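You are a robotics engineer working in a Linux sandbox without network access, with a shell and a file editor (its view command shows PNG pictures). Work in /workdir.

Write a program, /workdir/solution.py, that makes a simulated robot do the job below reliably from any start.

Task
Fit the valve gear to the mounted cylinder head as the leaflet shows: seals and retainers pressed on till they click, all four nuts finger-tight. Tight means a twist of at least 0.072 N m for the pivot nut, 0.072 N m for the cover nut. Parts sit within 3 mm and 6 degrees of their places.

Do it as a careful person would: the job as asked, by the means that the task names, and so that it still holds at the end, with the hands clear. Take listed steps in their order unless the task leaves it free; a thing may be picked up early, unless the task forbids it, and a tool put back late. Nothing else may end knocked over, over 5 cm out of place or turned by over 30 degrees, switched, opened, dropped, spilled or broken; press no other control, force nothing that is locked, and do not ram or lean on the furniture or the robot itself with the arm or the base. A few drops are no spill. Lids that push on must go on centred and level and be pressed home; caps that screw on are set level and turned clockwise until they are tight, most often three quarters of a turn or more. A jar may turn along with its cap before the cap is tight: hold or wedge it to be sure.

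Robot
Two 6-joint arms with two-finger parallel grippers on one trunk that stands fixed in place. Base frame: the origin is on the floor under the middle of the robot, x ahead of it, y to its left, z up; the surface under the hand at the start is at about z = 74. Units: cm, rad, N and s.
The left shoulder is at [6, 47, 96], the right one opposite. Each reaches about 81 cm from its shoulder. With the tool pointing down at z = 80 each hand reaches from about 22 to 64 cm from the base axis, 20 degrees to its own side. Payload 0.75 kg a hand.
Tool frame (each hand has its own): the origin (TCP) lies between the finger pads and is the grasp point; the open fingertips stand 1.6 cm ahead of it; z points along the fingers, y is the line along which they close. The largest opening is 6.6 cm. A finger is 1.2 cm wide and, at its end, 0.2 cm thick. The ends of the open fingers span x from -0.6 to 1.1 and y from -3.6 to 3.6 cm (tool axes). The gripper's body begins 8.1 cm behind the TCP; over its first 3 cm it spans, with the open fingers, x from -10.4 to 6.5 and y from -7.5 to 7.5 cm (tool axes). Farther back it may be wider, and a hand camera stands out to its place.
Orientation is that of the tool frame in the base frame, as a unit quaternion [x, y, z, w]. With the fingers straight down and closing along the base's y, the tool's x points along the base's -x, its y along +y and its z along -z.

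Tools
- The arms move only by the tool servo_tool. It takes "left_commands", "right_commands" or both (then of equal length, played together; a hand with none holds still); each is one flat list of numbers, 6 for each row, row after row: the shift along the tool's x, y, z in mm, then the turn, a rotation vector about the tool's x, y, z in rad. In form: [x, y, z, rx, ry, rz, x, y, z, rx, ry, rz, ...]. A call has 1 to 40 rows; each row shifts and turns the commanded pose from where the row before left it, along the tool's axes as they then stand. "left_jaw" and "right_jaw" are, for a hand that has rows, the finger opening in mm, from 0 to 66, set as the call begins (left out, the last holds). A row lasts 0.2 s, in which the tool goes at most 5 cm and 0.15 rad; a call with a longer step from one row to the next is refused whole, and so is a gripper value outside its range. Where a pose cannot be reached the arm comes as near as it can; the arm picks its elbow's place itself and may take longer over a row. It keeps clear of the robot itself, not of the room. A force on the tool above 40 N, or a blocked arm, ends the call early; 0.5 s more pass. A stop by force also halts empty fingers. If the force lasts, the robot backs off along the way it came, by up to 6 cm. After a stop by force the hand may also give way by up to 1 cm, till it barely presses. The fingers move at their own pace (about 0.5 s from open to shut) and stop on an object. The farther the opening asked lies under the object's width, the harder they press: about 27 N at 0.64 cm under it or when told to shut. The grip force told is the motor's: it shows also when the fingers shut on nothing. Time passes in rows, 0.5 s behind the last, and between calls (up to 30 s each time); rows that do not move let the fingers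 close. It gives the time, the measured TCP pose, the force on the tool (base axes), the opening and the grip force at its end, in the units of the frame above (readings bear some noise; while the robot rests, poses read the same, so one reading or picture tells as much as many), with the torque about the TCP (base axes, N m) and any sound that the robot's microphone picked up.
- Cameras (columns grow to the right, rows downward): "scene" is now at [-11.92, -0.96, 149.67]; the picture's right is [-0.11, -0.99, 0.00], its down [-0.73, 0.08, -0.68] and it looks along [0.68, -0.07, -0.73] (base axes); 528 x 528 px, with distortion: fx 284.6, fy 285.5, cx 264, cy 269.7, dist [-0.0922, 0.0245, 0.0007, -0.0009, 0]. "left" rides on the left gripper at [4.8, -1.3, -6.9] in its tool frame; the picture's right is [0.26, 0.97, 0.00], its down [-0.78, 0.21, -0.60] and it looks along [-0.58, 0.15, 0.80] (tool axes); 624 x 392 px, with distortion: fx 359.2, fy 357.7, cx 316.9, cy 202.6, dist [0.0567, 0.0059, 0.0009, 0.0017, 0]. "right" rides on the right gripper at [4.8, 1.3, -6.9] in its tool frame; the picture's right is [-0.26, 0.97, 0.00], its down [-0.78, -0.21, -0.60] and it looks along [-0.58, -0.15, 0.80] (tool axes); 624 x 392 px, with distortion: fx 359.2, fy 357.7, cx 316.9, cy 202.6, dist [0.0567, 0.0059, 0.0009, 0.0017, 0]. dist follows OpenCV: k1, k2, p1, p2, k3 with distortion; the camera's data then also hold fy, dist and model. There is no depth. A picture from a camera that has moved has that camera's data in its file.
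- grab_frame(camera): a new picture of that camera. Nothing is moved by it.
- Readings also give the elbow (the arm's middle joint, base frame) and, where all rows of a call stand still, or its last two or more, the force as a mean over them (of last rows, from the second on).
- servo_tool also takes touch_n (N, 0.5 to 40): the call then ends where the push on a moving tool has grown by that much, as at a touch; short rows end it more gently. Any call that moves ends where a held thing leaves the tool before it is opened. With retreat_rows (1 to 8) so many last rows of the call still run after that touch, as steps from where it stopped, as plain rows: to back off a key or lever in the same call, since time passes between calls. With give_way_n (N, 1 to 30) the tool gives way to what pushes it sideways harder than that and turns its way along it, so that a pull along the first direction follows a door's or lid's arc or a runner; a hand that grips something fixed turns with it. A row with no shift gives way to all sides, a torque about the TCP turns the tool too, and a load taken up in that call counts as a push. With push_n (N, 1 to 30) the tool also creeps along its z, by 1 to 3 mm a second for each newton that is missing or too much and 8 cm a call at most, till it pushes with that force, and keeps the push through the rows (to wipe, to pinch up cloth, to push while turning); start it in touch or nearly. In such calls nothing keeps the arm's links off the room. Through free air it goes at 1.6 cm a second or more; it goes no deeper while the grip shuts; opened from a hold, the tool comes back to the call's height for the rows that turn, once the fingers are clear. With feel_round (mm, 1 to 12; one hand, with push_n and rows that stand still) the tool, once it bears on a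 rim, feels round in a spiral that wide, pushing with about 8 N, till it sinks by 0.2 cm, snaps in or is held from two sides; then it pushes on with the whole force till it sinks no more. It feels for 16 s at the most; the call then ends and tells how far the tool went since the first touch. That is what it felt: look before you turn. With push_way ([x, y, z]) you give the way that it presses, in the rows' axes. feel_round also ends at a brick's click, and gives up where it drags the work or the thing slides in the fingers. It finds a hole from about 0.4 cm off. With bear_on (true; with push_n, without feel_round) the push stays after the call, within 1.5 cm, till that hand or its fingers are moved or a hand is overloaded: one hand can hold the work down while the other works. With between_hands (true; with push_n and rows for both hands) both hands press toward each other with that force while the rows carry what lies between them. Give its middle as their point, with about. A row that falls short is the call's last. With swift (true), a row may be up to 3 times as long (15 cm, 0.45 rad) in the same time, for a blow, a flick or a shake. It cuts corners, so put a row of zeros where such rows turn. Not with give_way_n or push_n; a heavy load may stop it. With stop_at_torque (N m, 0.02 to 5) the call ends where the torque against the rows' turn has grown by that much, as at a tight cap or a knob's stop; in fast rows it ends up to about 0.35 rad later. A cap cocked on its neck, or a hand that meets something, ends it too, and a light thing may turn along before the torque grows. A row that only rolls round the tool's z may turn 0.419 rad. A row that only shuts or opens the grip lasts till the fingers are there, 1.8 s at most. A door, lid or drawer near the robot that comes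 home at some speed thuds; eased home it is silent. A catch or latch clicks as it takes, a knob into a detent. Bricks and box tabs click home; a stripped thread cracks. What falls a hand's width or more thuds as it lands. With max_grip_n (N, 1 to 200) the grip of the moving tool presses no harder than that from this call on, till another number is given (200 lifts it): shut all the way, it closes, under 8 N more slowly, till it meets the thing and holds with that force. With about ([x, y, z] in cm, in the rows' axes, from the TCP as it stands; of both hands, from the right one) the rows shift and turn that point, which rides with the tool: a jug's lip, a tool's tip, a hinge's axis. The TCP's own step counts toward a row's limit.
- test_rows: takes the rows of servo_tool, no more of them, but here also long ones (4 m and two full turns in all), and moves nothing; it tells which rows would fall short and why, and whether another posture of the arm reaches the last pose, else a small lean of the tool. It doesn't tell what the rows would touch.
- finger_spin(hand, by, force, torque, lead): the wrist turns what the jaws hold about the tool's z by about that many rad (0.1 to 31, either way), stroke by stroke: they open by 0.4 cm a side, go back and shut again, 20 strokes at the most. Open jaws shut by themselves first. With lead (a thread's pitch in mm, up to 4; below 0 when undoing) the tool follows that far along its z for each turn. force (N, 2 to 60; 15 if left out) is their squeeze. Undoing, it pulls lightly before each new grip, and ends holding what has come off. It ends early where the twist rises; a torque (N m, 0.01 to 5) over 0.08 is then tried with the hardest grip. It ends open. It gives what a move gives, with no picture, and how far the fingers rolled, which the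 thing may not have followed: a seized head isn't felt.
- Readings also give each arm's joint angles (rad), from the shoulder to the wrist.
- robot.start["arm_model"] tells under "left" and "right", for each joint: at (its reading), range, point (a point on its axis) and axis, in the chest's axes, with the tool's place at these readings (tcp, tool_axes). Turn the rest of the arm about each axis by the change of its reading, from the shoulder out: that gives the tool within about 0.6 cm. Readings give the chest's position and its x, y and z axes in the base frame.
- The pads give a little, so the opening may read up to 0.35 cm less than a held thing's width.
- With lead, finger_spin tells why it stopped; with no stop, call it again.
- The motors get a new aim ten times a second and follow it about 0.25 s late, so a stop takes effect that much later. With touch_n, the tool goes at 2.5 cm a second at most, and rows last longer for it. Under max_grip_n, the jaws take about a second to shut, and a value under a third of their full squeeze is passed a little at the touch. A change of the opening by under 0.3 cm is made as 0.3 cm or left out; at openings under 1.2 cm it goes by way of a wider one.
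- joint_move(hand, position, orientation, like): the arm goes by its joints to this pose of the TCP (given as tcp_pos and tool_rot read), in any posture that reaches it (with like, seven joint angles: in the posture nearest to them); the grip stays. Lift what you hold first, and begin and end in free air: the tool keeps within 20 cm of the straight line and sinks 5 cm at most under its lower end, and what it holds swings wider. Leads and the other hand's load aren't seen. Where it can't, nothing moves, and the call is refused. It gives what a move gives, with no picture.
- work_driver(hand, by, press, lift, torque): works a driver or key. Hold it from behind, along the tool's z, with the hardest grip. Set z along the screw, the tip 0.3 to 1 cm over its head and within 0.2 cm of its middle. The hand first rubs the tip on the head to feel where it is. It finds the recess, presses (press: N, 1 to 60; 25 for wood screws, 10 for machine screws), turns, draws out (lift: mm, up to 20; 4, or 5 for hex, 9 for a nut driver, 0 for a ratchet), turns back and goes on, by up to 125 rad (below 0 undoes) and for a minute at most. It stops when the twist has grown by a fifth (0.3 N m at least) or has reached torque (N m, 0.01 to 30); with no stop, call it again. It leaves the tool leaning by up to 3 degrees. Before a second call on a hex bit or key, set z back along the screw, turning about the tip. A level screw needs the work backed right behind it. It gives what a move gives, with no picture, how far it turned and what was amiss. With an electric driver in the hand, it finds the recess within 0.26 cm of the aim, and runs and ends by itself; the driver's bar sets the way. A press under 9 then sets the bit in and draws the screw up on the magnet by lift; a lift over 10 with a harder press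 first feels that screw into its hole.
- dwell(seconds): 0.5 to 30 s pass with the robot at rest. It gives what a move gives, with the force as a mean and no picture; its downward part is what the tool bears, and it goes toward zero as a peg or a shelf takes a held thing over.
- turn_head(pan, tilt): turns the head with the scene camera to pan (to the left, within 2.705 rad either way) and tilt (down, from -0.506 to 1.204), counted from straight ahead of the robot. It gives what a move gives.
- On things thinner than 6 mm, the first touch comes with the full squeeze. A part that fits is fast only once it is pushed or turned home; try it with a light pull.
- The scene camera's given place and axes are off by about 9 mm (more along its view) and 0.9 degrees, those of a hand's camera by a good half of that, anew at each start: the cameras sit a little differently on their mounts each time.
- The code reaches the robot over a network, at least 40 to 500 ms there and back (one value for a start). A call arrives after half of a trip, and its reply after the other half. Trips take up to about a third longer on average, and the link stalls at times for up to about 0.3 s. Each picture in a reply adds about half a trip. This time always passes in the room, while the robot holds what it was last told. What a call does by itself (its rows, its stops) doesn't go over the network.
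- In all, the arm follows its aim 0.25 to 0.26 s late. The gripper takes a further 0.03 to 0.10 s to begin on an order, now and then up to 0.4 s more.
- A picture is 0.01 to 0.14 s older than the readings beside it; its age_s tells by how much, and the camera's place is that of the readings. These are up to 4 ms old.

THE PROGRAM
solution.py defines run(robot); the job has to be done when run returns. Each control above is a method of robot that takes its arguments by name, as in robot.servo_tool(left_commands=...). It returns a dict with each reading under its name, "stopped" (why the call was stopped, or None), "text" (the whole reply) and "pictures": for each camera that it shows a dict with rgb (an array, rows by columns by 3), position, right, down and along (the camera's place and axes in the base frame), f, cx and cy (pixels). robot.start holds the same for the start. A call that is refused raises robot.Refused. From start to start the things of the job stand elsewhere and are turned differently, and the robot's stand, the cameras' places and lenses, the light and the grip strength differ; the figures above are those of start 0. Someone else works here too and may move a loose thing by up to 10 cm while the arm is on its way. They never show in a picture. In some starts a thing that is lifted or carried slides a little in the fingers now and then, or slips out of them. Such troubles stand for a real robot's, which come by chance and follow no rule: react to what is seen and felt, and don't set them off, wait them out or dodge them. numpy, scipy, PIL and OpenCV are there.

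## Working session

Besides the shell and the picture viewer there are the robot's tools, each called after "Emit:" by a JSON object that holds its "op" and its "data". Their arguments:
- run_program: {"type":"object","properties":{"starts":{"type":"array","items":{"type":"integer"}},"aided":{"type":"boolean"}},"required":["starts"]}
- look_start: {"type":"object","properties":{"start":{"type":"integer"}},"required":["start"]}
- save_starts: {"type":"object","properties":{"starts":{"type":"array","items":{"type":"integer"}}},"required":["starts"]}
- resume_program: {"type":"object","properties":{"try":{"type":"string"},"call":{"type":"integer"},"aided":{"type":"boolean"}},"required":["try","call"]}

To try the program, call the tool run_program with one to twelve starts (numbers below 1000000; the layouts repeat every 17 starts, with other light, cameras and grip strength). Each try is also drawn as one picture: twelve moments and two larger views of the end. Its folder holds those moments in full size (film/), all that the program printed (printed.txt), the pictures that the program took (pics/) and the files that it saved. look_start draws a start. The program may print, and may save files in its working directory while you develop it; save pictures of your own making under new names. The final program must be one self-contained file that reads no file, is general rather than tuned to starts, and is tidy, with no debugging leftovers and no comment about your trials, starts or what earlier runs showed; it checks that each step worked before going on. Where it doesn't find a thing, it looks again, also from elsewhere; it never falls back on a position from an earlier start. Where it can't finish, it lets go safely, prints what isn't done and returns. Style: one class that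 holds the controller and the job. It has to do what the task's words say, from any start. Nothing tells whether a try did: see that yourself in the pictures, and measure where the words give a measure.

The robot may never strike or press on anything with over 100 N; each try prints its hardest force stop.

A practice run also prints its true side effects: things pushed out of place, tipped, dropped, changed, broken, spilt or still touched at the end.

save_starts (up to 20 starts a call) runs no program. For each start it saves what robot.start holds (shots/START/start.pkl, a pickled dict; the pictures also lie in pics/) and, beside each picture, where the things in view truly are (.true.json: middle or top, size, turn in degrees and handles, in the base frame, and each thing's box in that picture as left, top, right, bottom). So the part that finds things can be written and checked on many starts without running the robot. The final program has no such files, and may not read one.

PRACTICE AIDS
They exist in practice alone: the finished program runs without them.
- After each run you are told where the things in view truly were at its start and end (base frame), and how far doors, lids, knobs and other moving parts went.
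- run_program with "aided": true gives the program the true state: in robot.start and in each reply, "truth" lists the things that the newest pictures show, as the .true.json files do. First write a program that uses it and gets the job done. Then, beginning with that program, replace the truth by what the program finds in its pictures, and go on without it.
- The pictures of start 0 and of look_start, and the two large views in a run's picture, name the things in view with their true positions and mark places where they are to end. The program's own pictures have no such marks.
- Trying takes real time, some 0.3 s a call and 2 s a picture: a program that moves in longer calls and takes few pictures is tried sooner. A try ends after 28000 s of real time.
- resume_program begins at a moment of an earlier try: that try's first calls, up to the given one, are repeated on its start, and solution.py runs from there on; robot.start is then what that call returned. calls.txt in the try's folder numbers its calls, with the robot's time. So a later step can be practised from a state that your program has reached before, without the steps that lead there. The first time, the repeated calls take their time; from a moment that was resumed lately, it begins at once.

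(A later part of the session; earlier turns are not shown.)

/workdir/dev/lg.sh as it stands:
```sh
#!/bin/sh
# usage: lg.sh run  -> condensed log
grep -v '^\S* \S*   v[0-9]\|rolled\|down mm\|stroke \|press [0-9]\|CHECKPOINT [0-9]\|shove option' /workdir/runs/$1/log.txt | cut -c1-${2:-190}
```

```bash
cd /workdir && for s in 87 96; do echo == $s; sh dev/lg.sh 047_start$s 170 | tail -150; done
```

```text
== 87
2212 #1035 INSPECT v161 cover score 0.78 sure 0.78 len 372 seat 0.39 other 0.78 [ 0.05 -0.05 12.8 ] yaw -0 tilt 4 False TRUE [ 0.   0.1 12.4] yaw 0 tilt 3
2212 #1035 PLAN cover [54.81  1.92] left t40 B c2.7 at[0. 0.] h2>0 
2227 #1043 gripped cover 2.15 29.0
2236 #1051     over 16.00 mm [-0.1  0.5] z 16.16 deg [ 0.4  0.1 -0.3] F [  9. -13.  -1.] w 2.15
2240 #1054     past mm [0.1 0.8] z 15.69 deg [ 0.1  0.  -0.4] F [ 7. -9. -1.] w 2.15 TRUE [ 0.1  0.1 15.8] yaw 0 tilt 1
2245 #1058     over 16.00 mm [-0.4  0.1] z 16.32 deg [-0.2  0.1 -0.2] F [ 10. -14.   0.] w 2.15
2254 #1061     past mm [0.9 0.1] z 15.27 deg [-0.  -1.2  0.1] F [  6. -10.  -1.] w 2.15 TRUE [ 0.1  0.  15.4] yaw 0 tilt 1
2269 #1069 INSPECT v169 cover score 0.71 sure 0.71 len 406 seat 0.44 other 0.71 [ 0.06 -0.04 12.74] yaw 0 tilt 4 False TRUE [ 0.   0.1 12.5] yaw 0 tilt 3
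2273 #1071 INSPECT v170 cover score 0.78 sure 0.78 len 368 seat 0.41 other 0.78 [ 0.05 -0.03 12.81] yaw -0 tilt 4 False TRUE [ 0.   0.1 12.5] yaw 0 tilt 3
2273 #1071 PLAN cover [54.8   1.94] left t40 B c2.7 at[0. 0.] h2>0 
2288 #1079 gripped cover 2.15 29.2
2296 #1085     over 16.00 mm [-0.  -0.1] z 16.28 deg [0.  0.4 0.3] F [  9. -11.   0.] w 2.15
2300 #1088     past mm [0.3 0.4] z 15.06 deg [0.2 0.  0.3] F [  9. -14.  -1.] w 2.15 TRUE [ 0.2  0.1 15.2] yaw 0 tilt 1
2314 #1095 INSPECT v176 cover score 0.74 sure 0.74 len 416 seat 0.44 other 0.74 [ 0.11 -0.05 12.75] yaw -0 tilt 3 False TRUE [ 0.1  0.1 12.5] yaw 0 tilt 3
2318 #1097 INSPECT v177 cover score 0.78 sure 0.78 len 369 seat 0.42 other 0.78 [ 0.05 -0.05 12.77] yaw -0 tilt 3 False TRUE [ 0.1  0.1 12.5] yaw 0 tilt 3
2318 #1097 PLAN cover [54.81  1.92] left t40 B c2.7 at[0. 0.] h2>0 
2333 #1105 gripped cover 2.15 29.0
2344 #1113     over 16.00 mm [ 0.1 -0.2] z 16.17 deg [ 0.1  0.1 -0.1] F [ 10. -14.   0.] w 2.15
2348 #1116     past mm [-0.4 -0.3] z 15.42 deg [0.2 0.  0.3] F [ 10. -13.  -0.] w 2.15 TRUE [ 0.1  0.  15.5] yaw 0 tilt 1
2363 #1124 INSPECT v183 cover score 0.71 sure 0.71 len 412 seat 0.44 other 0.71 [ 0.1  -0.02 12.75] yaw 0 tilt 3 False TRUE [ 0.1  0.1 12.6] yaw 0 tilt 2
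2367 #1126 INSPECT v184 cover score 0.79 sure 0.79 len 368 seat 0.39 other 0.79 [ 0.07 -0.01 12.8 ] yaw -0 tilt 3 False TRUE [ 0.1  0.1 12.6] yaw 0 tilt 2
2367 #1126 PLAN cover [54.82  1.96] left t40 B c2.7 at[0. 0.] h2>0 
2382 #1134 gripped cover 2.15 29.2
2392 #1143     over 16.00 mm [-1.2  0.3] z 16.12 deg [ 0.3  0.3 -0.1] F [  7. -12.  -1.] w 2.15
2395 #1146     past mm [-0.6  0.3] z 15.62 deg [ 0.2  0.2 -0. ] F [ 3. -2. -3.] w 2.15 TRUE [ 0.1  0.1 15.8] yaw 0 tilt 1
2411 #1154 INSPECT v190 cover score 0.71 sure 0.71 len 411 seat 0.45 other 0.71 [ 0.1   0.   12.76] yaw -0 tilt 3 False TRUE [ 0.1  0.1 12.6] yaw 0 tilt 2
2415 #1156 INSPECT v191 cover score 0.79 sure 0.79 len 367 seat 0.41 other 0.79 [ 0.05  0.02 12.84] yaw -0 tilt 3 False TRUE [ 0.1  0.1 12.6] yaw 0 tilt 2
2415 #1156 PLAN cover [54.81  1.98] left t40 B c2.7 at[0. 0.] h1>0 
2430 #1164 gripped cover 2.15 28.5
2441 #1173     over 16.00 mm [-1.  -0.2] z 15.96 deg [0.1 0.1 0. ] F [-2.  4. -5.] w 2.15
2444 #1176     past mm [-0.7  0.1] z 15.08 deg [0.1 0.1 0.1] F [ 11. -13.   0.] w 2.15 TRUE [ 0.1  0.  15.2] yaw 0 tilt 1
2458 #1183 INSPECT v197 cover score 0.73 sure 0.73 len 413 seat 0.45 other 0.73 [ 0.12 -0.   12.75] yaw -0 tilt 3 False TRUE [ 0.1  0.1 12.6] yaw 0 tilt 2
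2461 #1185 INSPECT v198 cover score 0.79 sure 0.79 len 367 seat 0.33 other 0.79 [ 0.05 -0.   12.81] yaw -0 tilt 3 False TRUE [ 0.1  0.1 12.6] yaw 0 tilt 2
2461 #1185 PLAN cover [54.81  1.96] left t40 B c2.7 at[0. 0.] h1>0 
2476 #1193 gripped cover 2.15 29.5
2487 #1201     over 16.00 mm [0.6 0.1] z 16.22 deg [ 0.  -0.3  0.2] F [ 11. -13.  -1.] w 2.15
2490 #1204     past mm [0.  0.4] z 15.18 deg [-0.  -0.1  0.2] F [ 3. -4.  1.] w 2.15 TRUE [ 0.1  0.1 15.3] yaw 0 tilt 1
2506 #1212 INSPECT v204 cover score 0.70 sure 0.70 len 410 seat 0.44 other 0.70 [ 0.11 -0.01 12.74] yaw 0 tilt 3 False TRUE [ 0.1  0.1 12.6] yaw 0 tilt 2
2509 #1214 INSPECT v205 cover score 0.79 sure 0.79 len 365 seat 0.40 other 0.79 [ 0.06 -0.   12.8 ] yaw -0 tilt 2 False TRUE [ 0.1  0.1 12.6] yaw 0 tilt 2
2509 #1214 PLAN cover [54.81  1.96] left t40 B c2.7 at[0. 0.] h1>0 
2525 #1222 gripped cover 2.15 29.4
2534 #1231     over 16.00 mm [-0.1  0.4] z 16.09 deg [0.3 0.2 0. ] F [ 11. -12.  -0.] w 2.15
2538 #1234     past mm [-0.3  0.1] z 15.52 deg [ 0.1 -0.   0.4] F [ 10. -12.   0.] w 2.15 TRUE [ 0.1  0.  15.7] yaw 0 tilt 1
2554 #1242 INSPECT v211 cover score 0.71 sure 0.71 len 412 seat 0.44 other 0.71 [ 0.11 -0.   12.72] yaw 0 tilt 3 False TRUE [ 0.1  0.1 12.6] yaw 0 tilt 2
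2558 #1244 INSPECT v212 cover score 0.80 sure 0.80 len 366 seat 0.37 other 0.80 [ 0.06  0.01 12.79] yaw -0 tilt 2 False TRUE [ 0.1  0.1 12.6] yaw 0 tilt 2
2558 #1244 PLAN cover [54.82  1.97] left t40 B c2.8 at[0. 0.] h1>0 
2572 #1252 gripped cover 2.15 29.2
2583 #1260     over 16.00 mm [-0.3 -0.5] z 16.08 deg [0.1 0.3 0.1] F [  8. -12.  -1.] w 2.15
2587 #1263     past mm [ 1.  -0.2] z 15.49 deg [ 0.  -0.2  0.2] F [ 10. -13.  -0.] w 2.15 TRUE [ 0.2  0.  15.6] yaw 0 tilt 1
2602 #1271 INSPECT v218 cover score 0.72 sure 0.72 len 410 seat 0.45 other 0.72 [ 0.06 -0.01 12.73] yaw 0 tilt 2 False TRUE [ 0.1  0.1 12.6] yaw 0 tilt 2
2606 #1273 INSPECT v219 cover score 0.80 sure 0.80 len 367 seat 0.37 other 0.80 [ 0.06  0.02 12.78] yaw -0 tilt 2 False TRUE [ 0.1  0.1 12.6] yaw 0 tilt 2
2606 #1273 PLAN cover [54.82  1.98] left t40 B c2.8 at[0. 0.] h1>0 
2622 #1281 gripped cover 2.15 29.1
2632 #1290     over 16.00 mm [-0.3  0.9] z 16.28 deg [-0.   0.1  0.3] F [ 1. -0. -3.] w 2.15
2635 #1293     past mm [-0.6  0.4] z 15.24 deg [ 0.1 -0.1  0. ] F [  9. -12.  -0.] w 2.15 TRUE [ 0.1  0.1 15.4] yaw 0 tilt 1
2648 #1300 INSPECT v225 cover score 0.72 sure 0.72 len 412 seat 0.37 other 0.72 [ 0.08  0.01 12.73] yaw 0 tilt 3 False TRUE [ 0.1  0.1 12.6] yaw 0 tilt 2
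2652 #1302 INSPECT v226 cover score 0.78 sure 0.78 len 366 seat 0.34 other 0.78 [ 0.08  0.   12.74] yaw -0 tilt 2 False TRUE [ 0.1  0.1 12.6] yaw 0 tilt 2
2652 #1302 PLAN cover [54.84  1.97] left t40 B c2.8 at[0. 0.] h1>0 
2668 #1310 gripped cover 2.15 28.9
2677 #1318     over 16.00 mm [-0.6 -0.1] z 16.12 deg [ 0.1  0.3 -0. ] F [  8. -11.  -1.] w 2.15
2681 #1321     past mm [-0.2 -0.2] z 15.35 deg [-0.1 -0.1 -0. ] F [ 6. -7. -2.] w 2.15 TRUE [ 0.1  0.  15.5] yaw 0 tilt 1
2696 #1329 INSPECT v232 cover score 0.72 sure 0.72 len 411 seat 0.38 other 0.72 [ 0.1   0.01 12.72] yaw 0 tilt 3 False TRUE [ 0.   0.1 12.6] yaw 0 tilt 3
2700 #1331 INSPECT v233 cover score 0.80 sure 0.80 len 367 seat 0.35 other 0.80 [ 0.06  0.02 12.76] yaw -0 tilt 3 False TRUE [ 0.   0.1 12.6] yaw 0 tilt 3
2700 #1331 PLAN cover [54.82  1.98] left t40 B c2.7 at[0. 0.] h1>0 
2715 #1339 gripped cover 2.15 29.0
2724 #1347     over 16.00 mm [-0.7 -0.1] z 16.47 deg [-0.1  0.2  0.1] F [ 3. -3. -2.] w 2.15
2729 #1350     past mm [-0.4  0.4] z 15.0 deg [0.2 0.4 0. ] F [ 10. -14.   0.] w 2.15 TRUE [ 0.1  0.1 15.1] yaw 0 tilt 1
2743 #1357 INSPECT v239 cover score 0.71 sure 0.71 len 415 seat 0.45 other 0.71 [ 0.09 -0.02 12.72] yaw 0 tilt 3 False TRUE [ 0.1  0.1 12.6] yaw 0 tilt 2
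2747 #1359 INSPECT v240 cover score 0.79 sure 0.79 len 367 seat 0.41 other 0.79 [ 0.06  0.01 12.79] yaw -0 tilt 3 False TRUE [ 0.1  0.1 12.6] yaw 0 tilt 2
2747 #1359 PLAN cover [54.82  1.97] left t40 B c2.7 at[0. 0.] h1>0 
2762 #1367 gripped cover 2.15 29.1
2772 #1375     over 16.00 mm [-0.7  0.4] z 16.02 deg [ 0.3  0.2 -0.2] F [ 0. -0. -3.] w 2.15
2775 #1378     past mm [ 0.1 -0.1] z 15.83 deg [-0.  -0.2  0.3] F [  8. -12.   1.] w 2.15 TRUE [ 0.1  0.  15.9] yaw 0 tilt 1
2780 #1383     over 16.00 mm [0.5 0.1] z 16.04 deg [ 0.2 -0.1  0.2] F [  8. -10.  -0.] w 2.15
2788 #1386     past mm [ 1.1 -0.2] z 15.72 deg [-0.4 -0.3  0.2] F [-3.  3. -2.] w 2.15 TRUE [ 0.2  0.1 15.9] yaw 0 tilt 1
2792 #1389     over 16.00 mm [ 0.4 -0.9] z 16.36 deg [-0.1 -0.2 -0. ] F [-8. 12. -4.] w 2.15
2800 #1392     past mm [-0.2  0.3] z 14.89 deg [ 0.4 -0.   0.1] F [-8. 10. -4.] w 2.15 TRUE [ 0.1  0.  15. ] yaw 0 tilt 1
2814 #1399 INSPECT v250 cover score 0.72 sure 0.72 len 411 seat 0.36 other 0.72 [ 0.15  0.02 12.72] yaw -0 tilt 2 False TRUE [ 0.1  0.1 12.6] yaw 0 tilt 2
2818 #1401 INSPECT v251 cover score 0.79 sure 0.79 len 368 seat 0.41 other 0.79 [ 0.07  0.04 12.76] yaw -0 tilt 2 False TRUE [ 0.1  0.1 12.6] yaw 0 tilt 2
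2818 #1401 PLAN cover [54.82  2.  ] left t40 B c2.8 at[0. 0.] h1>0 
2834 #1411 gripped cover 2.15 29.2
2842 #1418     over 16.00 mm [0.6 0.2] z 16.54 deg [-0.  -0.1  0.1] F [-4.  4. -5.] w 2.15
2847 #1421     past mm [-0.   0.5] z 15.22 deg [ 0.5  0.  -0.2] F [ 10. -13.   0.] w 2.15 TRUE [ 0.1  0.1 15.4] yaw 0 tilt 1
2860 #1428 INSPECT v257 cover score 0.72 sure 0.72 len 413 seat 0.38 other 0.72 [ 0.11  0.03 12.74] yaw -0 tilt 2 False TRUE [ 0.1  0.1 12.6] yaw 0 tilt 2
2864 #1430 INSPECT v258 cover score 0.79 sure 0.79 len 367 seat 0.39 other 0.79 [ 0.07  0.02 12.76] yaw -0 tilt 2 False TRUE [ 0.1  0.1 12.6] yaw 0 tilt 2
2864 #1430 PLAN cover [54.83  1.99] left t40 B c2.8 at[0. 0.] h1>0 
2879 #1438 gripped cover 2.15 28.7
2888 #1446     over 16.00 mm [-0.2  0.5] z 16.04 deg [0.2 0.2 0.1] F [ 5. -8. -2.] w 2.15
2892 #1449     past mm [-0.1  0.6] z 15.57 deg [ 0.1 -0.2  0.2] F [ 7. -9. -2.] w 2.15 TRUE [ 0.1  0.1 15.7] yaw 0 tilt 1
2907 #1457 INSPECT v264 cover score 0.72 sure 0.72 len 411 seat 0.39 other 0.72 [ 0.11  0.03 12.72] yaw -0 tilt 2 False TRUE [ 0.1  0.1 12.6] yaw 0 tilt 2
2911 #1459 INSPECT v265 cover score 0.80 sure 0.80 len 369 seat 0.35 other 0.80 [ 0.07  0.02 12.76] yaw -0 tilt 3 False TRUE [ 0.1  0.1 12.6] yaw 0 tilt 2
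2911 #1459 PLAN cover [54.83  1.98] left t40 B c2.8 at[0. 0.] h1>0 
2927 #1468 gripped cover 2.15 28.9
2935 #1475     over 16.00 mm [-0.6  0.1] z 16.12 deg [ 0.1  0.3 -0. ] F [ 4. -5. -2.] w 2.15
2938 #1478     past mm [-0.6 -0.6] z 15.24 deg [0.  0.3 0.1] F [  8. -10.  -0.] w 2.15 TRUE [ 0.1  0.  15.3] yaw 0 tilt 1
2953 #1485 INSPECT v271 cover score 0.73 sure 0.73 len 411 seat 0.34 other 0.73 [ 0.06  0.02 12.74] yaw -0 tilt 3 False TRUE [ 0.   0.1 12.6] yaw 0 tilt 2
2957 #1487 INSPECT v272 cover score 0.79 sure 0.79 len 371 seat 0.41 other 0.79 [ 0.07  0.03 12.76] yaw -0 tilt 3 False TRUE [ 0.   0.1 12.6] yaw 0 tilt 2
2957 #1487 PLAN cover [54.83  1.99] left t40 B c2.8 at[0. 0.] h1>0 
2972 #1495 gripped cover 2.15 29.2
2980 #1502     over 16.00 mm [-0.7  0.4] z 16.51 deg [0.1 0.1 0.2] F [ 1. -1. -3.] w 2.15
2984 #1505     past mm [-0.5  0.3] z 15.29 deg [ 0.2 -0.1  0. ] F [  9. -11.   0.] w 2.15 TRUE [ 0.1  0.  15.2] yaw 0 tilt 1
2999 #1513 INSPECT v278 cover score 0.73 sure 0.73 len 409 seat 0.39 other 0.73 [ 0.13  0.04 12.74] yaw -0 tilt 2 False TRUE [ 0.1  0.1 12.6] yaw 0 tilt 2
3003 #1515 INSPECT v279 cover score 0.79 sure 0.79 len 367 seat 0.39 other 0.79 [ 0.07  0.04 12.74] yaw -0 tilt 2 False TRUE [ 0.1  0.1 12.6] yaw 0 tilt 2
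3003 #1515 PLAN cover [54.83  2.  ] left t40 B c2.8 at[0. 0.] h1>0 
3018 #1523 gripped cover 2.15 29.3
3027 #1532     over 16.00 mm [0.2 0.5] z 16.02 deg [ 0.1  0.1 -0.2] F [  9. -15.   0.] w 2.15
3030 #1535     past mm [0.2 0.3] z 15.37 deg [ 0.3 -0.1  0. ] F [ 2. -4.  0.] w 2.15 TRUE [ 0.1  0.1 15.5] yaw 0 tilt 0
3046 #1543 INSPECT v285 cover score 0.74 sure 0.74 len 409 seat 0.39 other 0.74 [ 0.08  0.02 12.71] yaw 0 tilt 3 False TRUE [ 0.1  0.1 12.6] yaw 0 tilt 2
3050 #1545 INSPECT v286 cover score 0.79 sure 0.79 len 371 seat 0.37 other 0.79 [ 0.08  0.03 12.73] yaw -0 tilt 3 False TRUE [ 0.1  0.1 12.6] yaw 0 tilt 2
3050 #1545 PLAN cover [54.84  1.99] left t40 B c2.8 at[0. 0.] h1>0 
3067 #1555 gripped cover 2.15 29.1
3075 #1562     over 16.00 mm [0.5 0.1] z 16.43 deg [-0.  0.  0.] F [-2.  3. -6.] w 2.15
3078 #1565     past mm [-0.4 -0.4] z 15.24 deg [0.  0.3 0.1] F [ 6. -7. -2.] w 2.15 TRUE [ 0.1  0.  15.3] yaw 0 tilt 1
3093 #1572 INSPECT v292 cover score 0.73 sure 0.73 len 412 seat 0.38 other 0.73 [ 0.11 -0.02 12.69] yaw 0 tilt 3 False TRUE [ 0.   0.1 12.6] yaw 0 tilt 2
3097 #1574 INSPECT v293 cover score 0.79 sure 0.79 len 370 seat 0.40 other 0.79 [ 0.06  0.02 12.79] yaw -0 tilt 3 False TRUE [ 0.   0.1 12.6] yaw 0 tilt 2
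3097 #1574 PLAN cover [54.82  1.97] left t40 B c2.8 at[0. 0.] h1>0 
3112 #1582 gripped cover 2.15 29.1
3121 #1591     over 16.00 mm [-0.7  0.5] z 16.67 deg [-0.2  0.1  0.4] F [-1.  2. -4.] w 2.15
3126 #1594     past mm [ 0.1 -0.8] z 15.94 deg [-0.3 -0.   0.5] F [  9. -12.  -1.] w 2.15 TRUE [ 0.1  0.  16. ] yaw 0 tilt 1
3132 #1600     over 16.00 mm [ 0.4 -0.7] z 17.18 deg [-0.5 -0.3  0.2] F [-6.  9. -5.] w 2.15
3142 #1603     past mm [0.1 0.5] z 15.23 deg [0.1 1.  0.3] F [-6.  8. -2.] w 2.15 TRUE [ 0.2  0.1 15.3] yaw 0 tilt 2
3158 #1611 INSPECT v301 cover score 0.72 sure 0.72 len 404 seat 0.34 other 0.72 [ 0.09  0.02 12.75] yaw 0 tilt 3 False TRUE [ 0.  -0.1 12.5] yaw 0 tilt 3
3162 #1613 INSPECT v302 cover score 0.78 sure 0.78 len 373 seat 0.39 other 0.78 [ 0.06  0.02 12.81] yaw -0 tilt 3 False TRUE [ 0.  -0.1 12.5] yaw 0 tilt 3
3162 #1613 PLAN cover [54.83  1.98] left t40 B c2.9 at[0. 0.] h-1>0 
3179 #1623 gripped cover 2.15 28.8
3186 #1629     over 16.00 mm [-0.4  0.2] z 16.17 deg [0.2 0.4 0.2] F [  9. -12.  -0.] w 2.15
3191 #1632     past mm [-0.1  0.5] z 15.0 deg [0.4 0.1 0. ] F [ 10. -14.  -1.] w 2.15 TRUE [ 0.1  0.1 15.1] yaw 0 tilt 1
3204 #1639 INSPECT v308 cover score 0.73 sure 0.73 len 408 seat 0.37 other 0.73 [ 0.1  -0.01 12.7 ] yaw 0 tilt 3 False TRUE [ 0.  -0.1 12.4] yaw 0 tilt 3
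3208 #1641 INSPECT v309 cover score 0.79 sure 0.79 len 377 seat 0.41 other 0.79 [ 0.08  0.02 12.75] yaw -0 tilt 3 False TRUE [ 0.  -0.1 12.4] yaw 0 tilt 3
3208 #1641 PLAN cover [54.84  1.98] left t40 B c3.1 at[0. 0.] h-1>0 
3223 #1649 gripped cover 2.15 29.3
3231 #1657     over 16.00 mm [-0.7  0.2] z 16.39 deg [ 0.1  0.1 -0. ] F [-0.  1. -6.] w 2.15
3236 #1660     past mm [-0.4 -0.2] z 15.64 deg [0.  0.1 0.3] F [ 7. -9. -0.] w 2.15 TRUE [ 0.1  0.  15.8] yaw 0 tilt 1
3252 #1668 INSPECT v315 cover score 0.70 sure 0.70 len 402 seat 0.37 other 0.70 [ 0.1   0.01 12.7 ] yaw 0 tilt 4 False TRUE [ 0.  -0.1 12.4] yaw 0 tilt 4
3256 #1670 INSPECT v316 cover score 0.78 sure 0.78 len 377 seat 0.39 other 0.78 [ 0.08  0.02 12.75] yaw -0 tilt 4 False TRUE [ 0.  -0.1 12.4] yaw 0 tilt 4
3256 #1670 PLAN cover [54.84  1.97] left t40 B c3.0 at[0. 0.] h-1>0 
3272 #1679 gripped cover 2.15 28.6
3282 #1688     over 16.00 mm [ 0.8 -1.6] z 16.73 deg [-0.1 -0.4 -0.1] F [-2.  2. -5.] w 2.15
3286 #1691     past mm [ 0.7 -0.8] z 16.16 deg [-0.2 -0.1  0.2] F [  7. -10.  -1.] w 2.15 TRUE [ 0.2  0.  16.2] yaw 0 tilt 1
3291 #1696     over 16.00 mm [0.6 0.6] z 16.3 deg [ 0.2 -0.   0.2] F [-9. 12. -5.] w 2.15
3301 #1699     past mm [0.5 1.2] z 15.81 deg [0.  0.1 0.3] F [ 6. -8. -1.] w 2.15 TRUE [ 0.2  0.2 15.9] yaw 0 tilt 1
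3306 #1703     over 16.00 mm [-0.3 -0.4] z 16.18 deg [0.3 0.1 0.1] F [ 6. -7. -1.] w 2.15
3315 #1706     past mm [0.3 0.1] z 15.41 deg [0.2 0.  0.1] F [  9. -13.   0.] w 2.15 TRUE [ 0.2  0.  15.5] yaw 0 tilt 1
3328 #1712 FAILED Traceback (most recent call last):
  File "<string>", line 116, in main
  File "<string>", line 66, in install
  File "job", line 1823, in install
<run_path>.Trouble: the cover could not be fitted

3328 #1712 cpu 360.05
== 96
308 #85     past mm [ 0.3 -1. ] z 11.57 deg [-0.9  0.2 -0.1] F [-7. -8.  0.] w 1.17 TRUE [-2.2  2.1 11.7] yaw -123 tilt 1
312 #87 PRESS left 15 5.0
328 #94   !! servo_tool ['heard: snap']
336 #97 DONE seal TRUE [-2.2  2.2  8.9] yaw -125 tilt 0
336 #97 PLAN seal [ 33.58 -18.74] right t15 B c0.5 at[0. 0.] h-150>30 
352 #106 gripped seal 1.16 32.6
366 #112     over 12.30 mm [-0.2 -0.1] z 12.76 deg [-0.1 -0.1 -0. ] F [ 6.  8. -1.] w 1.16
369 #115     past mm [0.6 0.5] z 11.64 deg [ 0.3 -0.  -0.1] F [ -9. -14.  -0.] w 1.16 TRUE [-2.1 -2.1 11.7] yaw -169 tilt 3
373 #117 PRESS right 0 15.0
389 #129   !! servo_tool ['heard: snap', 'stopped in row 1 (right hand): the force on the tool passed its limit at 52 N (the readings are from after the stop); the comman
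397 #132 DONE seal TRUE [-2.2 -2.2  8.9] yaw -171 tilt 0
397 #132 PLAN spring [31.21  3.32] left t10 B c0.5 at[0. 0.] h120>0 
412 #138 TROUBLE the spring is no longer where it was
412 #138 CHECKPOINT t01 call 138
424 #142    finds [('retainer', 1.02, 0), ('pivot nut', 1.01, 0), ('spring', 0.95, 0), ('spring', 0.94, 0)]
424 #142 explored left 76.43 {}
424 #142 PLAN spring [30.05 -1.78] left t10 B c0.5 at[0. 0.] h90>0 
441 #151 gripped spring 2.18 32.7
454 #158     over 12.30 mm [-0.7  0.2] z 12.66 deg [0.  0.1 0. ] F [-1.  3.  1.] w 2.18
457 #161     past mm [-1.3 -0.9] z 11.69 deg [-0.1 -0.   0.2] F [ 2. -1.  3.] w 2.18 TRUE [-2.3  2.2 12. ] yaw -115 tilt 3
472 #168 INSPECT v48 spring score 0.70 sure 0.75 len 73 seat 0.75 other 0.58 [-2.24  2.2   8.26] yaw -30 tilt 2 True TRUE [-2.2  2.2  8.4] yaw -116 tilt 0
472 #168 DONE spring TRUE [-2.2  2.2  8.4] yaw -116 tilt 0
472 #168 PLAN spring [36.15 -6.59] right t15 B c0.5 at[0. 0.] h70>10 
492 #178 gripped spring 2.18 32.9
510 #185     over 12.30 mm [-0.3 -0.4] z 12.74 deg [ 0.1  0.1 -0.2] F [ 7. 12. -0.] w 2.18
513 #188     past mm [ 0.2 -0.5] z 11.63 deg [ 0.3  0.3 -0.1] F [1. 3. 3.] w 2.18 TRUE [-2.2 -2.2 11.7] yaw 163 tilt 3
526 #195 INSPECT v54 spring score 0.68 sure 0.73 len 82 seat 0.73 other 0.61 [-2.3  -2.18  8.51] yaw -20 tilt 1 True TRUE [-2.2 -2.2  8.4] yaw 165 tilt 0
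526 #195 DONE spring TRUE [-2.2 -2.2  8.4] yaw 165 tilt 0
526 #195 PLAN retainer [36.32 15.15] left t10 B c0.5 at[0. 0.] h80>-30 
545 #204 gripped retainer 2.28 33.5
560 #213     over 12.30 mm [-0.8  0.5] z 12.53 deg [ 0.   0.1 -0.4] F [-4.  5.  0.] w 2.28
564 #216     past mm [ 0.5 -0.3] z 11.86 deg [-0.1 -1.  -0.3] F [-1.  4.  4.] w 2.28 TRUE [-2.2  2.2 11.9] yaw -25 tilt 1
568 #218 PRESS left 330 0.0
580 #227   !! servo_tool ['heard: snap']
586 #230 DONE retainer TRUE [-2.2  2.2 11.1] yaw -25 tilt 0
586 #230 PLAN retainer [ 43.34 -33.77] right t10 B c0.9 at[0. 0.] h-180>30 
605 #239 gripped retainer 2.28 32.9
621 #247     over 12.30 mm [-0.4  0. ] z 12.53 deg [-0.   0.  -0.1] F [5. 7. 1.] w 2.26
625 #250     past mm [ 0.7 -0.2] z 11.57 deg [ 0.3 -1.2  0. ] F [4. 5. 4.] w 2.26 TRUE [-2.2 -2.2 11.6] yaw -23 tilt 1
629 #252 PRESS right 30 10.0
639 #260   !! servo_tool ['heard: snap']
645 #263 DONE retainer TRUE [-2.2 -2.2 11.1] yaw -23 tilt 0
645 #263 PLAN plate [ 35.51 -23.7 ] right t35 B c4.1 at[2.8 0. ] h-79>0 
661 #271 gripped plate 1.29 32.6
675 #280     over 14.00 mm [-0.1  0.2] z 14.54 deg [ 0.  -0.1  0.2] F [ 3.  6. -3.] w 1.29
679 #283     past mm [-0.2  0.1] z 13.18 deg [-0.4  0.3  0.1] F [-1. -3.  1.] w 1.29 TRUE [ 0.49  0.   13.2 ] yaw 0 tilt 0
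683 #286     over 12.14 mm [0.3 0.7] z 12.37 deg [-0.  0.  0.] F [ -8. -13.  -1.] w 1.29
692 #289     past mm [0.  0.3] z 11.74 deg [ 0.7 -0.2 -0.1] F [-1. -2.  1.] w 1.29 TRUE [ 0.49  0.   11.7 ] yaw 0 tilt 1
703 #294 INSPECT v73 plate score 0.78 sure 0.83 len 93 seat 0.83 other 0.54 [0.38 0.14 9.24] yaw 0 tilt 1 True TRUE [0.49 0.   9.4 ] yaw 0 tilt 0
703 #294 DONE plate TRUE [0.49 0.   9.4 ] yaw 0 tilt 0
703 #294 PLAN rod [35.38 26.21] left t30 A c1.0 at[0. 0.] h-180>-110 
737 #297    lean 0.72 67.89 0.06 TRUE [-9.5 24.   0.4] yaw 0 tilt 0
740 #299    lean 0.73 101.8 0.08 TRUE [-9.5 24.   0.4] yaw 0 tilt 0
746 #303 gripped rod 0.42 33.5
761 #311     over 9.50 mm [-0.6  0.5] z 9.7 deg [-0.   0.1 -0.1] F [-8.  6. -1.] w 0.42
764 #314     past mm [-1.2  0.7] z 9.31 deg [1.2 0.3 0.2] F [ 4. -3. 11.] w 0.44 TRUE [2.8 2.4 9.4] yaw 71 tilt 3
771 #319     over 9.50 mm [-0.3  0.8] z 9.7 deg [ 0.2 -0.  -0.1] F [12. -8.  0.] w 0.42
779 #322     past mm [1.9 4.5] z 9.17 deg [ 2.2 -1.7 -0.2] F [ 8. -6.  2.] w 0.48 TRUE [2.9 2.6 9.3] yaw 76 tilt 4
785 #326     over 8.40 mm [-1.5 -3.5] z 9.12 deg [-0.5 -0.1 -0.1] F [-5.  3. 10.] w 0.48
794 #329     past mm [ 4.5 18.8] z 8.01 deg [10.9 -3.7  0.1] F [10. -8.  3.] w 0.48 TRUE [3.  3.  8.4] yaw 78 tilt 11
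807 #334 INSPECT v82 rod score 0.56 sure 0.61 len 26 seat 0.61 other 0.56 [2.84 2.19 1.8 ] yaw -140 tilt 1 True TRUE [ 2.3 -1.4  9.3] yaw 99 tilt 106
811 #336 INSPECT v83 rod score 0.67 sure 0.72 len 33 seat 0.72 other 0.67 [2.74 2.17 1.49] yaw -140 tilt 1 True TRUE [ 2.3 -1.4  9.3] yaw 99 tilt 106
811 #336 DONE rod TRUE [ 2.3 -1.4  9.3] yaw 99 tilt 106
811 #336 PLAN rod [35.27 22.25] left t30 A c1.5 at[0. 0.] h170>-100 
837 #338    lean 0.66 71.77 0.31 TRUE [-9.5 20.   0.4] yaw 0 tilt 0
840 #340    lean 0.7 102.62 0.05 TRUE [-9.5 20.   0.4] yaw 0 tilt 0
846 #344 gripped rod 0.48 33.0
858 #350     over 9.50 mm [-0.1  0.3] z 9.64 deg [0.1 0.2 0.2] F [ 3. -2.  1.] w 0.48
862 #353     past mm [-1.1  0.2] z 9.56 deg [-0.  -0.2 -0.3] F [10. -9.  1.] w 0.48 TRUE [ 2.8 -2.3  9.7] yaw 90 tilt 0
867 #357     over 9.50 mm [-0.7  0. ] z 9.73 deg [ 0.   0.1 -0.3] F [-10.   9.  -3.] w 0.48
867 #358   !! servo_tool ['heard: thud']
877 #360     past mm [-1.1  2.2] z 8.5 deg [-0.4  0.1 -0.1] F [-9.  8. -1.] w 0.48 TRUE [ 2.8 -2.1  8.6] yaw 92 tilt 1
881 #362     over 8.40 mm [-0.3  0.4] z 8.65 deg [0.1 0.1 0. ] F [-3.  4. -2.] w 0.48
890 #365     past mm [-1.1  0.7] z 7.62 deg [-0.4  0.4 -0.1] F [-1.  3.  1.] w 0.48 TRUE [ 2.8 -2.2  7.7] yaw 92 tilt 0
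907 #374 INSPECT v92 rod score 0.82 sure 0.87 len 23 seat 0.87 other 0.64 [ 2.79 -2.2   1.48] yaw -130 tilt 1 True TRUE [ 2.8 -2.2  1.6] yaw 93 tilt 0
907 #374 DONE rod TRUE [ 2.8 -2.2  1.6] yaw 93 tilt 0
907 #374 PLAN rocker [56.92 -2.93] right t35 B c4.4 at[0. 0.] h70>135 STAGE [32.67 -6.54]
928 #384 gripped rocker 1.56 33.1
944 #391 PLAN rocker [32.67 -6.54] left t10 B c0.7 at[0. 0.] h-45>0 
964 #400 gripped rocker 1.58 32.6
975 #408     over 14.00 mm [-0.5  0.3] z 14.27 deg [-0.2 -0.1  0.1] F [ 0. -1.  1.] w 1.58
979 #411     past mm [-0.1 -0.7] z 13.44 deg [-0.5 -1.4 -0. ] F [ 1. -2.  2.] w 1.58 TRUE [ 0.4  2.1 13.6] yaw 1 tilt 1
989 #416 INSPECT v101 rocker score 0.78 sure 0.83 len 111 seat 0.83 other 0.52 [ 0.45  2.22 12.01] yaw 2 tilt 3 True TRUE [ 0.5  2.2 11.9] yaw 0 tilt 4
989 #416 DONE rocker TRUE [ 0.5  2.2 11.9] yaw 0 tilt 4
989 #416 PLAN rocker [ 35.12 -14.  ] right t20 B c0.8 at[0. 0.] h-179>0 
1006 #425 gripped rocker 1.58 32.9
1022 #433     over 14.00 mm [-0.1  0.9] z 14.28 deg [ 0.  -0.   0.3] F [-2. -2. -1.] w 1.58
1026 #436     past mm [ 0.3 -0.6] z 13.32 deg [ 0.  -0.3 -0.4] F [2. 3. 2.] w 1.58 TRUE [ 0.5 -2.2 13.4] yaw -1 tilt 2
1036 #441 INSPECT v107 rocker score 0.73 sure 0.78 len 113 seat 0.78 other 0.42 [ 0.43 -2.21 12.06] yaw -1 tilt 1 True TRUE [ 0.5 -2.3 12.1] yaw 0 tilt 0
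1036 #441 DONE rocker TRUE [ 0.5 -2.3 12.1] yaw 0 tilt 0
1036 #441 PLAN pivot nut [54.12 13.36] left t5 A c0.9 at[0. 0.] h-82>-20 
1059 #453 gripped pivot nut 1.31 33.5
1079 #462     on mm [-0.5  0.2] z 13.77 deg [0.1 0.  0. ] F [ 4. -5. 13.] w 1.31
1082 #463     turned mm [-0.6  0.4] z 13.76 deg [  0.1   0.1 -59.9] F [-11.  12.  -0.] w 1.31
1084 #465     pulled mm [-0.4  0.5] z 13.74 deg [ -0.3   0.2 -60.1] F [ 5. -7. -7.] w 1.31 TRUE [ 0.5  2.2 13.8] yaw 10 tilt 0
1092 #470 INSPECT v113 pivot nut score 0.90 sure 0.90 len 52 seat 0.58 other 0.90 [ 0.4   2.2  13.68] yaw -110 tilt 0 False TRUE [ 0.5  2.2 13.8] yaw 10 tilt 0
1092 #470 STROKES left [  5.  31. -89.] 0
1385 #595 INSPECT v115 pivot nut score 0.83 sure 0.88 len 53 seat 0.88 other 0.55 [ 0.38  2.23 12.96] yaw -68 tilt 1 True TRUE [ 0.5  2.2 13. ] yaw -12 tilt 0
1385 #595 DONE pivot nut TRUE [ 0.5  2.2 13. ] yaw -12 tilt 0
1385 #595 PLAN pivot nut [42.71 -6.74] right t30 A c4.4 at[0. 0.] h47>70 
1406 #605 gripped pivot nut 1.29 33.0
1425 #615     on mm [-0.2 -0.7] z 13.64 deg [0. 0. 0.] F [ 0. -0.  6.] w 1.29
1430 #616     turned mm [ 0.6 -0.2] z 13.67 deg [  0.1  -0.1 -60.1] F [-5. -9.  1.] w 1.29
1432 #618     pulled mm [-0.2  0.1] z 13.69 deg [ -0.   -0.3 -60.1] F [  3.   0. -19.] w 1.29 TRUE [ 0.5 -2.2 13.8] yaw -139 tilt 0
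1440 #623 INSPECT v121 pivot nut score 0.86 sure 0.86 len 52 seat 0.52 other 0.86 [ 0.45 -2.16 13.62] yaw -19 tilt 1 False TRUE [ 0.5 -2.2 13.8] yaw -139 tilt 0
1440 #623 STROKES left [  25.     11.01 -108.99] 0
1716 #728 INSPECT v123 pivot nut score 0.86 sure 0.91 len 50 seat 0.91 other 0.47 [ 0.4  -2.15 12.97] yaw 14 tilt 1 True TRUE [ 0.5 -2.2 13. ] yaw -105 tilt 0
1716 #728 DONE pivot nut TRUE [ 0.5 -2.2 13. ] yaw -105 tilt 0
1716 #728 PLAN gasket [ 48.36 -18.14] right t10 A c2.5 at[-4.7 -2.3] h-90>90 
1741 #737 gripped gasket 0.59 7.4
1756 #743     over 16.00 mm [0.2 0.1] z 16.47 deg [-0.2 -0.  -0.1] F [ 8. 12.  2.] w 0.59 TRUE [ 0.2  0.  16.6] yaw 180 tilt 0
1759 #746     past mm [-1.  -0.8] z 15.36 deg [ 0.3 -0.5 -0.1] F [1. 0. 2.] w 0.59 TRUE [ 0.   0.  15.4] yaw 180 tilt 1
1780 #758 INSPECT v133 gasket score 0.80 sure 0.85 len 269 seat 0.85 other 0.49 [-0.02  0.02  9.33] yaw -0 tilt 0 True TRUE [0.1 0.1 9.4] yaw 180 tilt 0
1780 #758 DONE gasket TRUE [0.1 0.1 9.4] yaw 180 tilt 0
1780 #758 PLAN cover [52.13 22.34] left t20 B c0.8 at[0. 0.] h88>0 
1805 #768 gripped cover 2.14 33.5
1822 #777     over 16.00 mm [ 1.3 -1.4] z 16.13 deg [-0.  -0.   0.1] F [  8. -12.   1.] w 2.14
1827 #780     past mm [ 2.1 -2.9] z 15.94 deg [-0.4 -0.1  0.1] F [  7. -13.   3.] w 2.14 TRUE [ 0.3 -0.2 16.1] yaw 0 tilt 1
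1833 #786     over 16.00 mm [ 0.7 -0.7] z 16.26 deg [-0.1  0.2 -0. ] F [-6. 10. -5.] w 2.14
1842 #789     past mm [ 0.6 -1.9] z 15.79 deg [-0.1  0.1  0.2] F [ 7. -9.  1.] w 2.14 TRUE [ 0.2 -0.2 16. ] yaw 0 tilt 0
1850 #795     over 16.00 mm [-0.2 -0.9] z 16.25 deg [-0.1  0.2  0. ] F [ 0.  1. -4.] w 2.14
1859 #798     past mm [ 0.9 -3.1] z 15.95 deg [-0.5 -0.3 -0.2] F [  8. -12.   3.] w 2.14 TRUE [ 0.1 -0.3 16. ] yaw 0 tilt 1
1866 #804     over 16.00 mm [ 1.3 -0.1] z 16.17 deg [-0.1 -0.  -0.1] F [  9. -12.   0.] w 2.14
1876 #807     past mm [0.2 0. ] z 15.5 deg [ 0.   0.5 -0.2] F [  8. -12.   1.] w 2.14 TRUE [ 0.2  0.  15.7] yaw 0 tilt 0
1895 #817 INSPECT v145 cover score 0.73 sure 0.78 len 371 seat 0.78 other 0.48 [ 0.02 -0.03  9.49] yaw 0 tilt 0 True TRUE [ 0.1 -0.1  9.6] yaw 0 tilt 0
1895 #817 DONE cover TRUE [ 0.1 -0.1  9.6] yaw 0 tilt 0
1895 #817 PLAN cover nut [ 28.76 -30.47] right t35 A c2.4 at[0. 0.] h-179>80 
1917 #826 gripped cover nut 1.21 32.8
1935 #833     on mm [0.9 0.5] z 15.69 deg [ 0.4 -0.1 -0.1] F [ 4.  3. 13.] w 1.21
1939 #834     turned mm [1.  0.1] z 15.67 deg [  0.1  -0.  -60. ] F [ -6. -14.   0.] w 1.21
1941 #836     pulled mm [1.1 0.4] z 15.65 deg [  0.1  -0.1 -59.8] F [  2.  -6. -20.] w 1.21 TRUE [ 0.1  5.7 15.8] yaw 50 tilt 0
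1948 #841 INSPECT v151 cover nut score 0.76 sure 0.76 len 73 seat 0.58 other 0.76 [-0.05  5.71 15.79] yaw -9 tilt 1 False TRUE [ 0.1  5.7 15.8] yaw 50 tilt 0
1948 #841 STROKES left [  0.  71. -49.] 0
2256 #982 INSPECT v153 cover nut score 0.82 sure 0.87 len 71 seat 0.87 other 0.44 [ 0.04  5.66 14.98] yaw 0 tilt 2 True TRUE [ 0.1  5.7 15.1] yaw 119 tilt 0
2256 #982 DONE cover nut TRUE [ 0.1  5.7 15.1] yaw 119 tilt 0
2256 #982 PLAN cover nut [ 34.99 -31.68] right t10 A c1.0 at[0. 0.] h141>70 
2274 #991 gripped cover nut 1.21 32.8
2297 #1001     on mm [-0.5 -0.1] z 15.71 deg [-0.2  0.   0.1] F [ 5.  5. -0.] w 1.21
2300 #1002     turned mm [ 0.1 -0.1] z 15.7 deg [ -0.2  -0.1 -59.8] F [ -8. -11.  -0.] w 1.21
2303 #1004     pulled mm [0.  0.2] z 15.81 deg [  0.7  -1.8 -60.2] F [ -1.  -1. -18.] w 1.21 TRUE [ 0.1 -5.7 15.8] yaw -80 tilt 0
2312 #1009 INSPECT v159 cover nut score 0.78 sure 0.78 len 73 seat 0.56 other 0.78 [ 0.11 -5.71 15.68] yaw -19 tilt 1 False TRUE [ 0.1 -5.7 15.8] yaw -80 tilt 0
2312 #1009 STROKES right [ 10.   111.71  -8.29] 0
2576 #1122 TROUBLE the fingers keep missing the cover nut
2576 #1122 CHECKPOINT t02 call 1122
2582 #1126 INSPECT v161 cover nut score 0.75 sure 0.80 len 72 seat 0.80 other 0.42 [ 0.05 -5.79 15.02] yaw -22 tilt 2 True TRUE [ 0.1 -5.7 15.1] yaw -22 tilt 0
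2582 #1126 STROKES right [ 10.   111.71  -8.29] 0
2621 #1146 INSPECT v163 cover nut score 0.80 sure 0.69 len 71 seat 0.69 other 0.38 [ 0.07 -5.74 15.  ] yaw -24 tilt 2 True TRUE [ 0.1 -5.7 15.1] yaw -24 tilt 0
2621 #1146 DONE cover nut TRUE [ 0.1 -5.7 15.1] yaw -24 tilt 0
2627 #1148 FINISHED
2627 #1148 cpu 230.38
```

```bash
cd /workdir && echo == 87; sh dev/lg.sh 047_start87 170 | grep -n -A14 "PLAN gasket" | head -40; echo == 88;  sh dev/lg.sh 047_start88 170 | grep -A60 "PLAN gasket" | head -60
```

```text
== 87
168:2012 #940 PLAN gasket [ 57.34 -19.92] right t35 A c8.1 at[ 4.5 -3.5] h79>75 
169-2038 #952 gripped gasket 0.7 6.4
170-2052 #961     over 16.00 mm [-0.7  0.4] z 15.91 deg [ 0.   0.3 -0.1] F [2. 2. 2.] w 0.7 TRUE [ 0.  -0.2 16.1] yaw 0 tilt 1
171-2054 #964     past mm [-1.5 -1.6] z 15.6 deg [-2.  -6.1  0.6] F [-7. -6.  0.] w 0.68 TRUE [-0.3 -0.3 16.5] yaw -1 tilt 18
172-2068 #970 INSPECT v143 gasket score 0.53 sure 0.58 len 265 seat 0.58 other 0.46 [-0.03  0.01  9.48] yaw -180 tilt 3 True TRUE [-2.  -0.1 10.8] yaw 0 tilt 31
173-2077 #972 INSPECT v144 gasket score 0.56 sure 0.61 len 243 seat 0.61 other 0.55 [-0.04 -0.06  9.29] yaw -180 tilt 2 True TRUE [-2.  -0.1 10.8] yaw 0 tilt 31
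174-2091 #975 INSPECT v145 gasket score 0.53 sure 0.58 len 272 seat 0.58 other 0.53 [-0.01 -0.    9.22] yaw -180 tilt 1 True TRUE [-2.  -0.1 10.8] yaw 0 tilt 31
175-2102 #977    finds [('sticks', 0.61, 0)]
176-2102 #977 explored left 103.78 {'gasket': 1}
177-2106 #979    finds [('sticks', 1.1, 0), ('cover nut', 1.05, 0)]
178-2106 #979 explored left 87.76 {'gasket': 1}
179-2109 #981    finds []
180-2109 #981 explored left 75.51 {'gasket': 1}
181-2112 #983    finds [('sticks', 1.13, 0), ('cover nut', 0.96, 0)]
182-2112 #983 explored left 69.46 {'gasket': 1}
== 88
2587 #1283 PLAN gasket [57.64 -9.63] right t40 A c5.0 at[-4.7 -2.3] h91>89 
2607 #1293 gripped gasket 0.64 18.1
2619 #1299     over 16.00 mm [-0.3 -0.5] z 16.16 deg [-0.2  0.4  0.1] F [-6. -4. -0.] w 0.64 TRUE [ 0.1 -0.1 16.2] yaw 0 tilt 0
2624 #1302     past mm [ 0.5 -0.7] z 15.87 deg [ 0.2 -0.4 -0. ] F [6. 4. 3.] w 0.64 TRUE [ 0.2 -0.1 16. ] yaw 0 tilt 0
2628 #1305     over 16.00 mm [ 0.5 -0.1] z 16.13 deg [-0.1  0.1  0.2] F [-8. -7. -0.] w 0.64 TRUE [ 0.1 -0.1 16.1] yaw 0 tilt 0
2633 #1308     past mm [-0.1 -0.1] z 15.33 deg [-0.1 -0.3  0.1] F [ 8.  8. -1.] w 0.64 TRUE [ 0.1  0.  15.4] yaw 0 tilt 0
2644 #1314 INSPECT v210 gasket score 0.87 sure 0.87 len 224 seat 0.64 other 0.87 [0.63 0.   9.36] yaw -6 tilt 0 False TRUE [0.7 0.  9.4] yaw -6 tilt 0
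2654 #1316 INSPECT v211 gasket score 0.81 sure 0.81 len 156 seat 0.66 other 0.81 [0.64 0.03 9.32] yaw -6 tilt 0 False TRUE [0.7 0.  9.4] yaw -6 tilt 0
2654 #1316 TROUBLE the gasket is caught where no hand can take it
2654 #1316 CHECKPOINT t08 call 1316
2666 #1319 INSPECT v212 gasket score 0.72 sure 0.72 len 243 seat 0.00 other 0.72 [ 0.62 -0.07  9.4 ] yaw -7 tilt 0 False TRUE [0.7 0.  9.4] yaw -6 tilt 0
2676 #1321 INSPECT v213 gasket score 0.80 sure 0.80 len 180 seat 0.00 other 0.80 [0.63 0.02 9.33] yaw -6 tilt 0 False TRUE [0.7 0.  9.4] yaw -6 tilt 0
2676 #1321 TROUBLE the gasket is caught where no hand can take it
2676 #1321 CHECKPOINT t09 call 1321
2687 #1324 INSPECT v214 gasket score 0.84 sure 0.84 len 199 seat 0.00 other 0.84 [0.64 0.03 9.32] yaw -6 tilt 0 False TRUE [0.7 0.  9.4] yaw -6 tilt 0
2701 #1327 INSPECT v215 gasket score 0.60 sure 0.60 len 264 seat 0.00 other 0.60 [ 0.71 -0.01  9.28] yaw -7 tilt 1 False TRUE [0.7 0.  9.4] yaw -6 tilt 0
2701 #1327 TROUBLE the gasket is caught where no hand can take it
2701 #1327 CHECKPOINT t10 call 1327
2712 #1330 INSPECT v216 gasket score 0.61 sure 0.61 len 297 seat 0.00 other 0.61 [ 0.16 -0.01  9.7 ] yaw -5 tilt 2 False TRUE [0.7 0.  9.4] yaw -6 tilt 0
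2721 #1332 INSPECT v217 gasket score 0.53 sure 0.53 len 257 seat 0.00 other 0.53 [0.55 0.07 9.29] yaw -3 tilt 1 False TRUE [0.7 0.  9.4] yaw -6 tilt 0
2736 #1335 INSPECT v218 gasket score 0.55 sure 0.55 len 247 seat 0.00 other 0.55 [-0.11 -0.02  9.47] yaw -6 tilt 1 False TRUE [0.7 0.  9.4] yaw -6 tilt 0
2746 #1337    finds [('sticks', 0.95, 0)]
2746 #1337 explored right 110.7 {'gasket': 1}
2749 #1339    finds [('cover nut', 1.04, 0), ('cover nut', 0.98, 0)]
2749 #1339 explored right 93.11 {'gasket': 1}
2762 #1342    finds []
2762 #1342 explored left 77.98 {'gasket': 1}
2772 #1344    finds [('cover nut', 0.97, 0)]
2772 #1344 explored left 68.57 {'gasket': 1}
2782 #1346    finds [('sticks', 0.78, 0)]
2782 #1346 explored left 64.16 {'gasket': 1}
2787 #1348    finds [('cover nut', 0.99, 0), ('cover nut', 0.96, 0)]
2787 #1348 explored left 60.51 {'gasket': 1}
2787 #1348 TROUBLE the gasket is caught where no hand can take it
2787 #1348 CHECKPOINT t11 call 1348
2796 #1351 INSPECT v225 gasket score 0.77 sure 0.77 len 268 seat 0.57 other 0.77 [0.65 0.05 9.29] yaw -6 tilt 0 False TRUE [0.7 0.  9.4] yaw -6 tilt 0
2806 #1353 INSPECT v226 gasket score 0.46 sure 0.46 len 211 seat 0.00 other 0.46 [-0.07 -0.03  9.2 ] yaw -6 tilt 1 False TRUE [0.7 0.  9.4] yaw -6 tilt 0
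2806 #1353 TROUBLE the gasket is caught where no hand can take it
2806 #1353 CHECKPOINT t12 call 1353
2819 #1356 INSPECT v227 gasket score 0.61 sure 0.61 len 298 seat 0.00 other 0.61 [ 0.11 -0.02  9.76] yaw -5 tilt 2 False TRUE [0.7 0.  9.4] yaw -6 tilt 0
2828 #1358 INSPECT v228 gasket score 0.49 sure 0.49 len 243 seat 0.00 other 0.49 [0.58 0.04 9.3 ] yaw -2 tilt 1 False TRUE [0.7 0.  9.4] yaw -6 tilt 0
2843 #1361 INSPECT v229 gasket score 0.54 sure 0.54 len 247 seat 0.00 other 0.54 [-0.11 -0.04  9.49] yaw -6 tilt 1 False TRUE [0.7 0.  9.4] yaw -6 tilt 0
2852 #1363    finds [('cover nut', 1.12, 0)]
2852 #1363 explored right 110.92 {'gasket': 1}
2863 #1366    finds [('cover nut', 0.91, 0)]
2863 #1366 explored left 87.85 {'gasket': 1}
2867 #1368    finds [('cover nut', 0.96, 0)]
2867 #1368 explored left 77.91 {'gasket': 1}
2877 #1370    finds [('sticks', 0.68, 0)]
2877 #1370 explored left 68.57 {'gasket': 1}
2881 #1372    finds [('sticks', 0.94, 0)]
2881 #1372 explored left 62.63 {'gasket': 1}
2892 #1375    finds [('cover nut', 1.1, 0), ('cover nut', 0.96, 0)]
2892 #1375 explored left 59.63 {'gasket': 1}
2892 #1375 TROUBLE the gasket is caught where no hand can take it
2892 #1375 CHECKPOINT t13 call 1375
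2901 #1378 INSPECT v236 gasket score 0.79 sure 0.79 len 256 seat 0.55 other 0.79 [0.65 0.05 9.3 ] yaw -6 tilt 0 False TRUE [0.7 0.  9.4] yaw -6 tilt 0
2910 #1380 INSPECT v237 gasket score 0.49 sure 0.49 len 194 seat 0.00 other 0.49 [-0.07 -0.04  9.17] yaw -6 tilt 1 False TRUE [0.7 0.  9.4] yaw -6 tilt 0
2910 #1380 TROUBLE the gasket is caught where no hand can take it
2910 #1380 CHECKPOINT t14 call 1380
```

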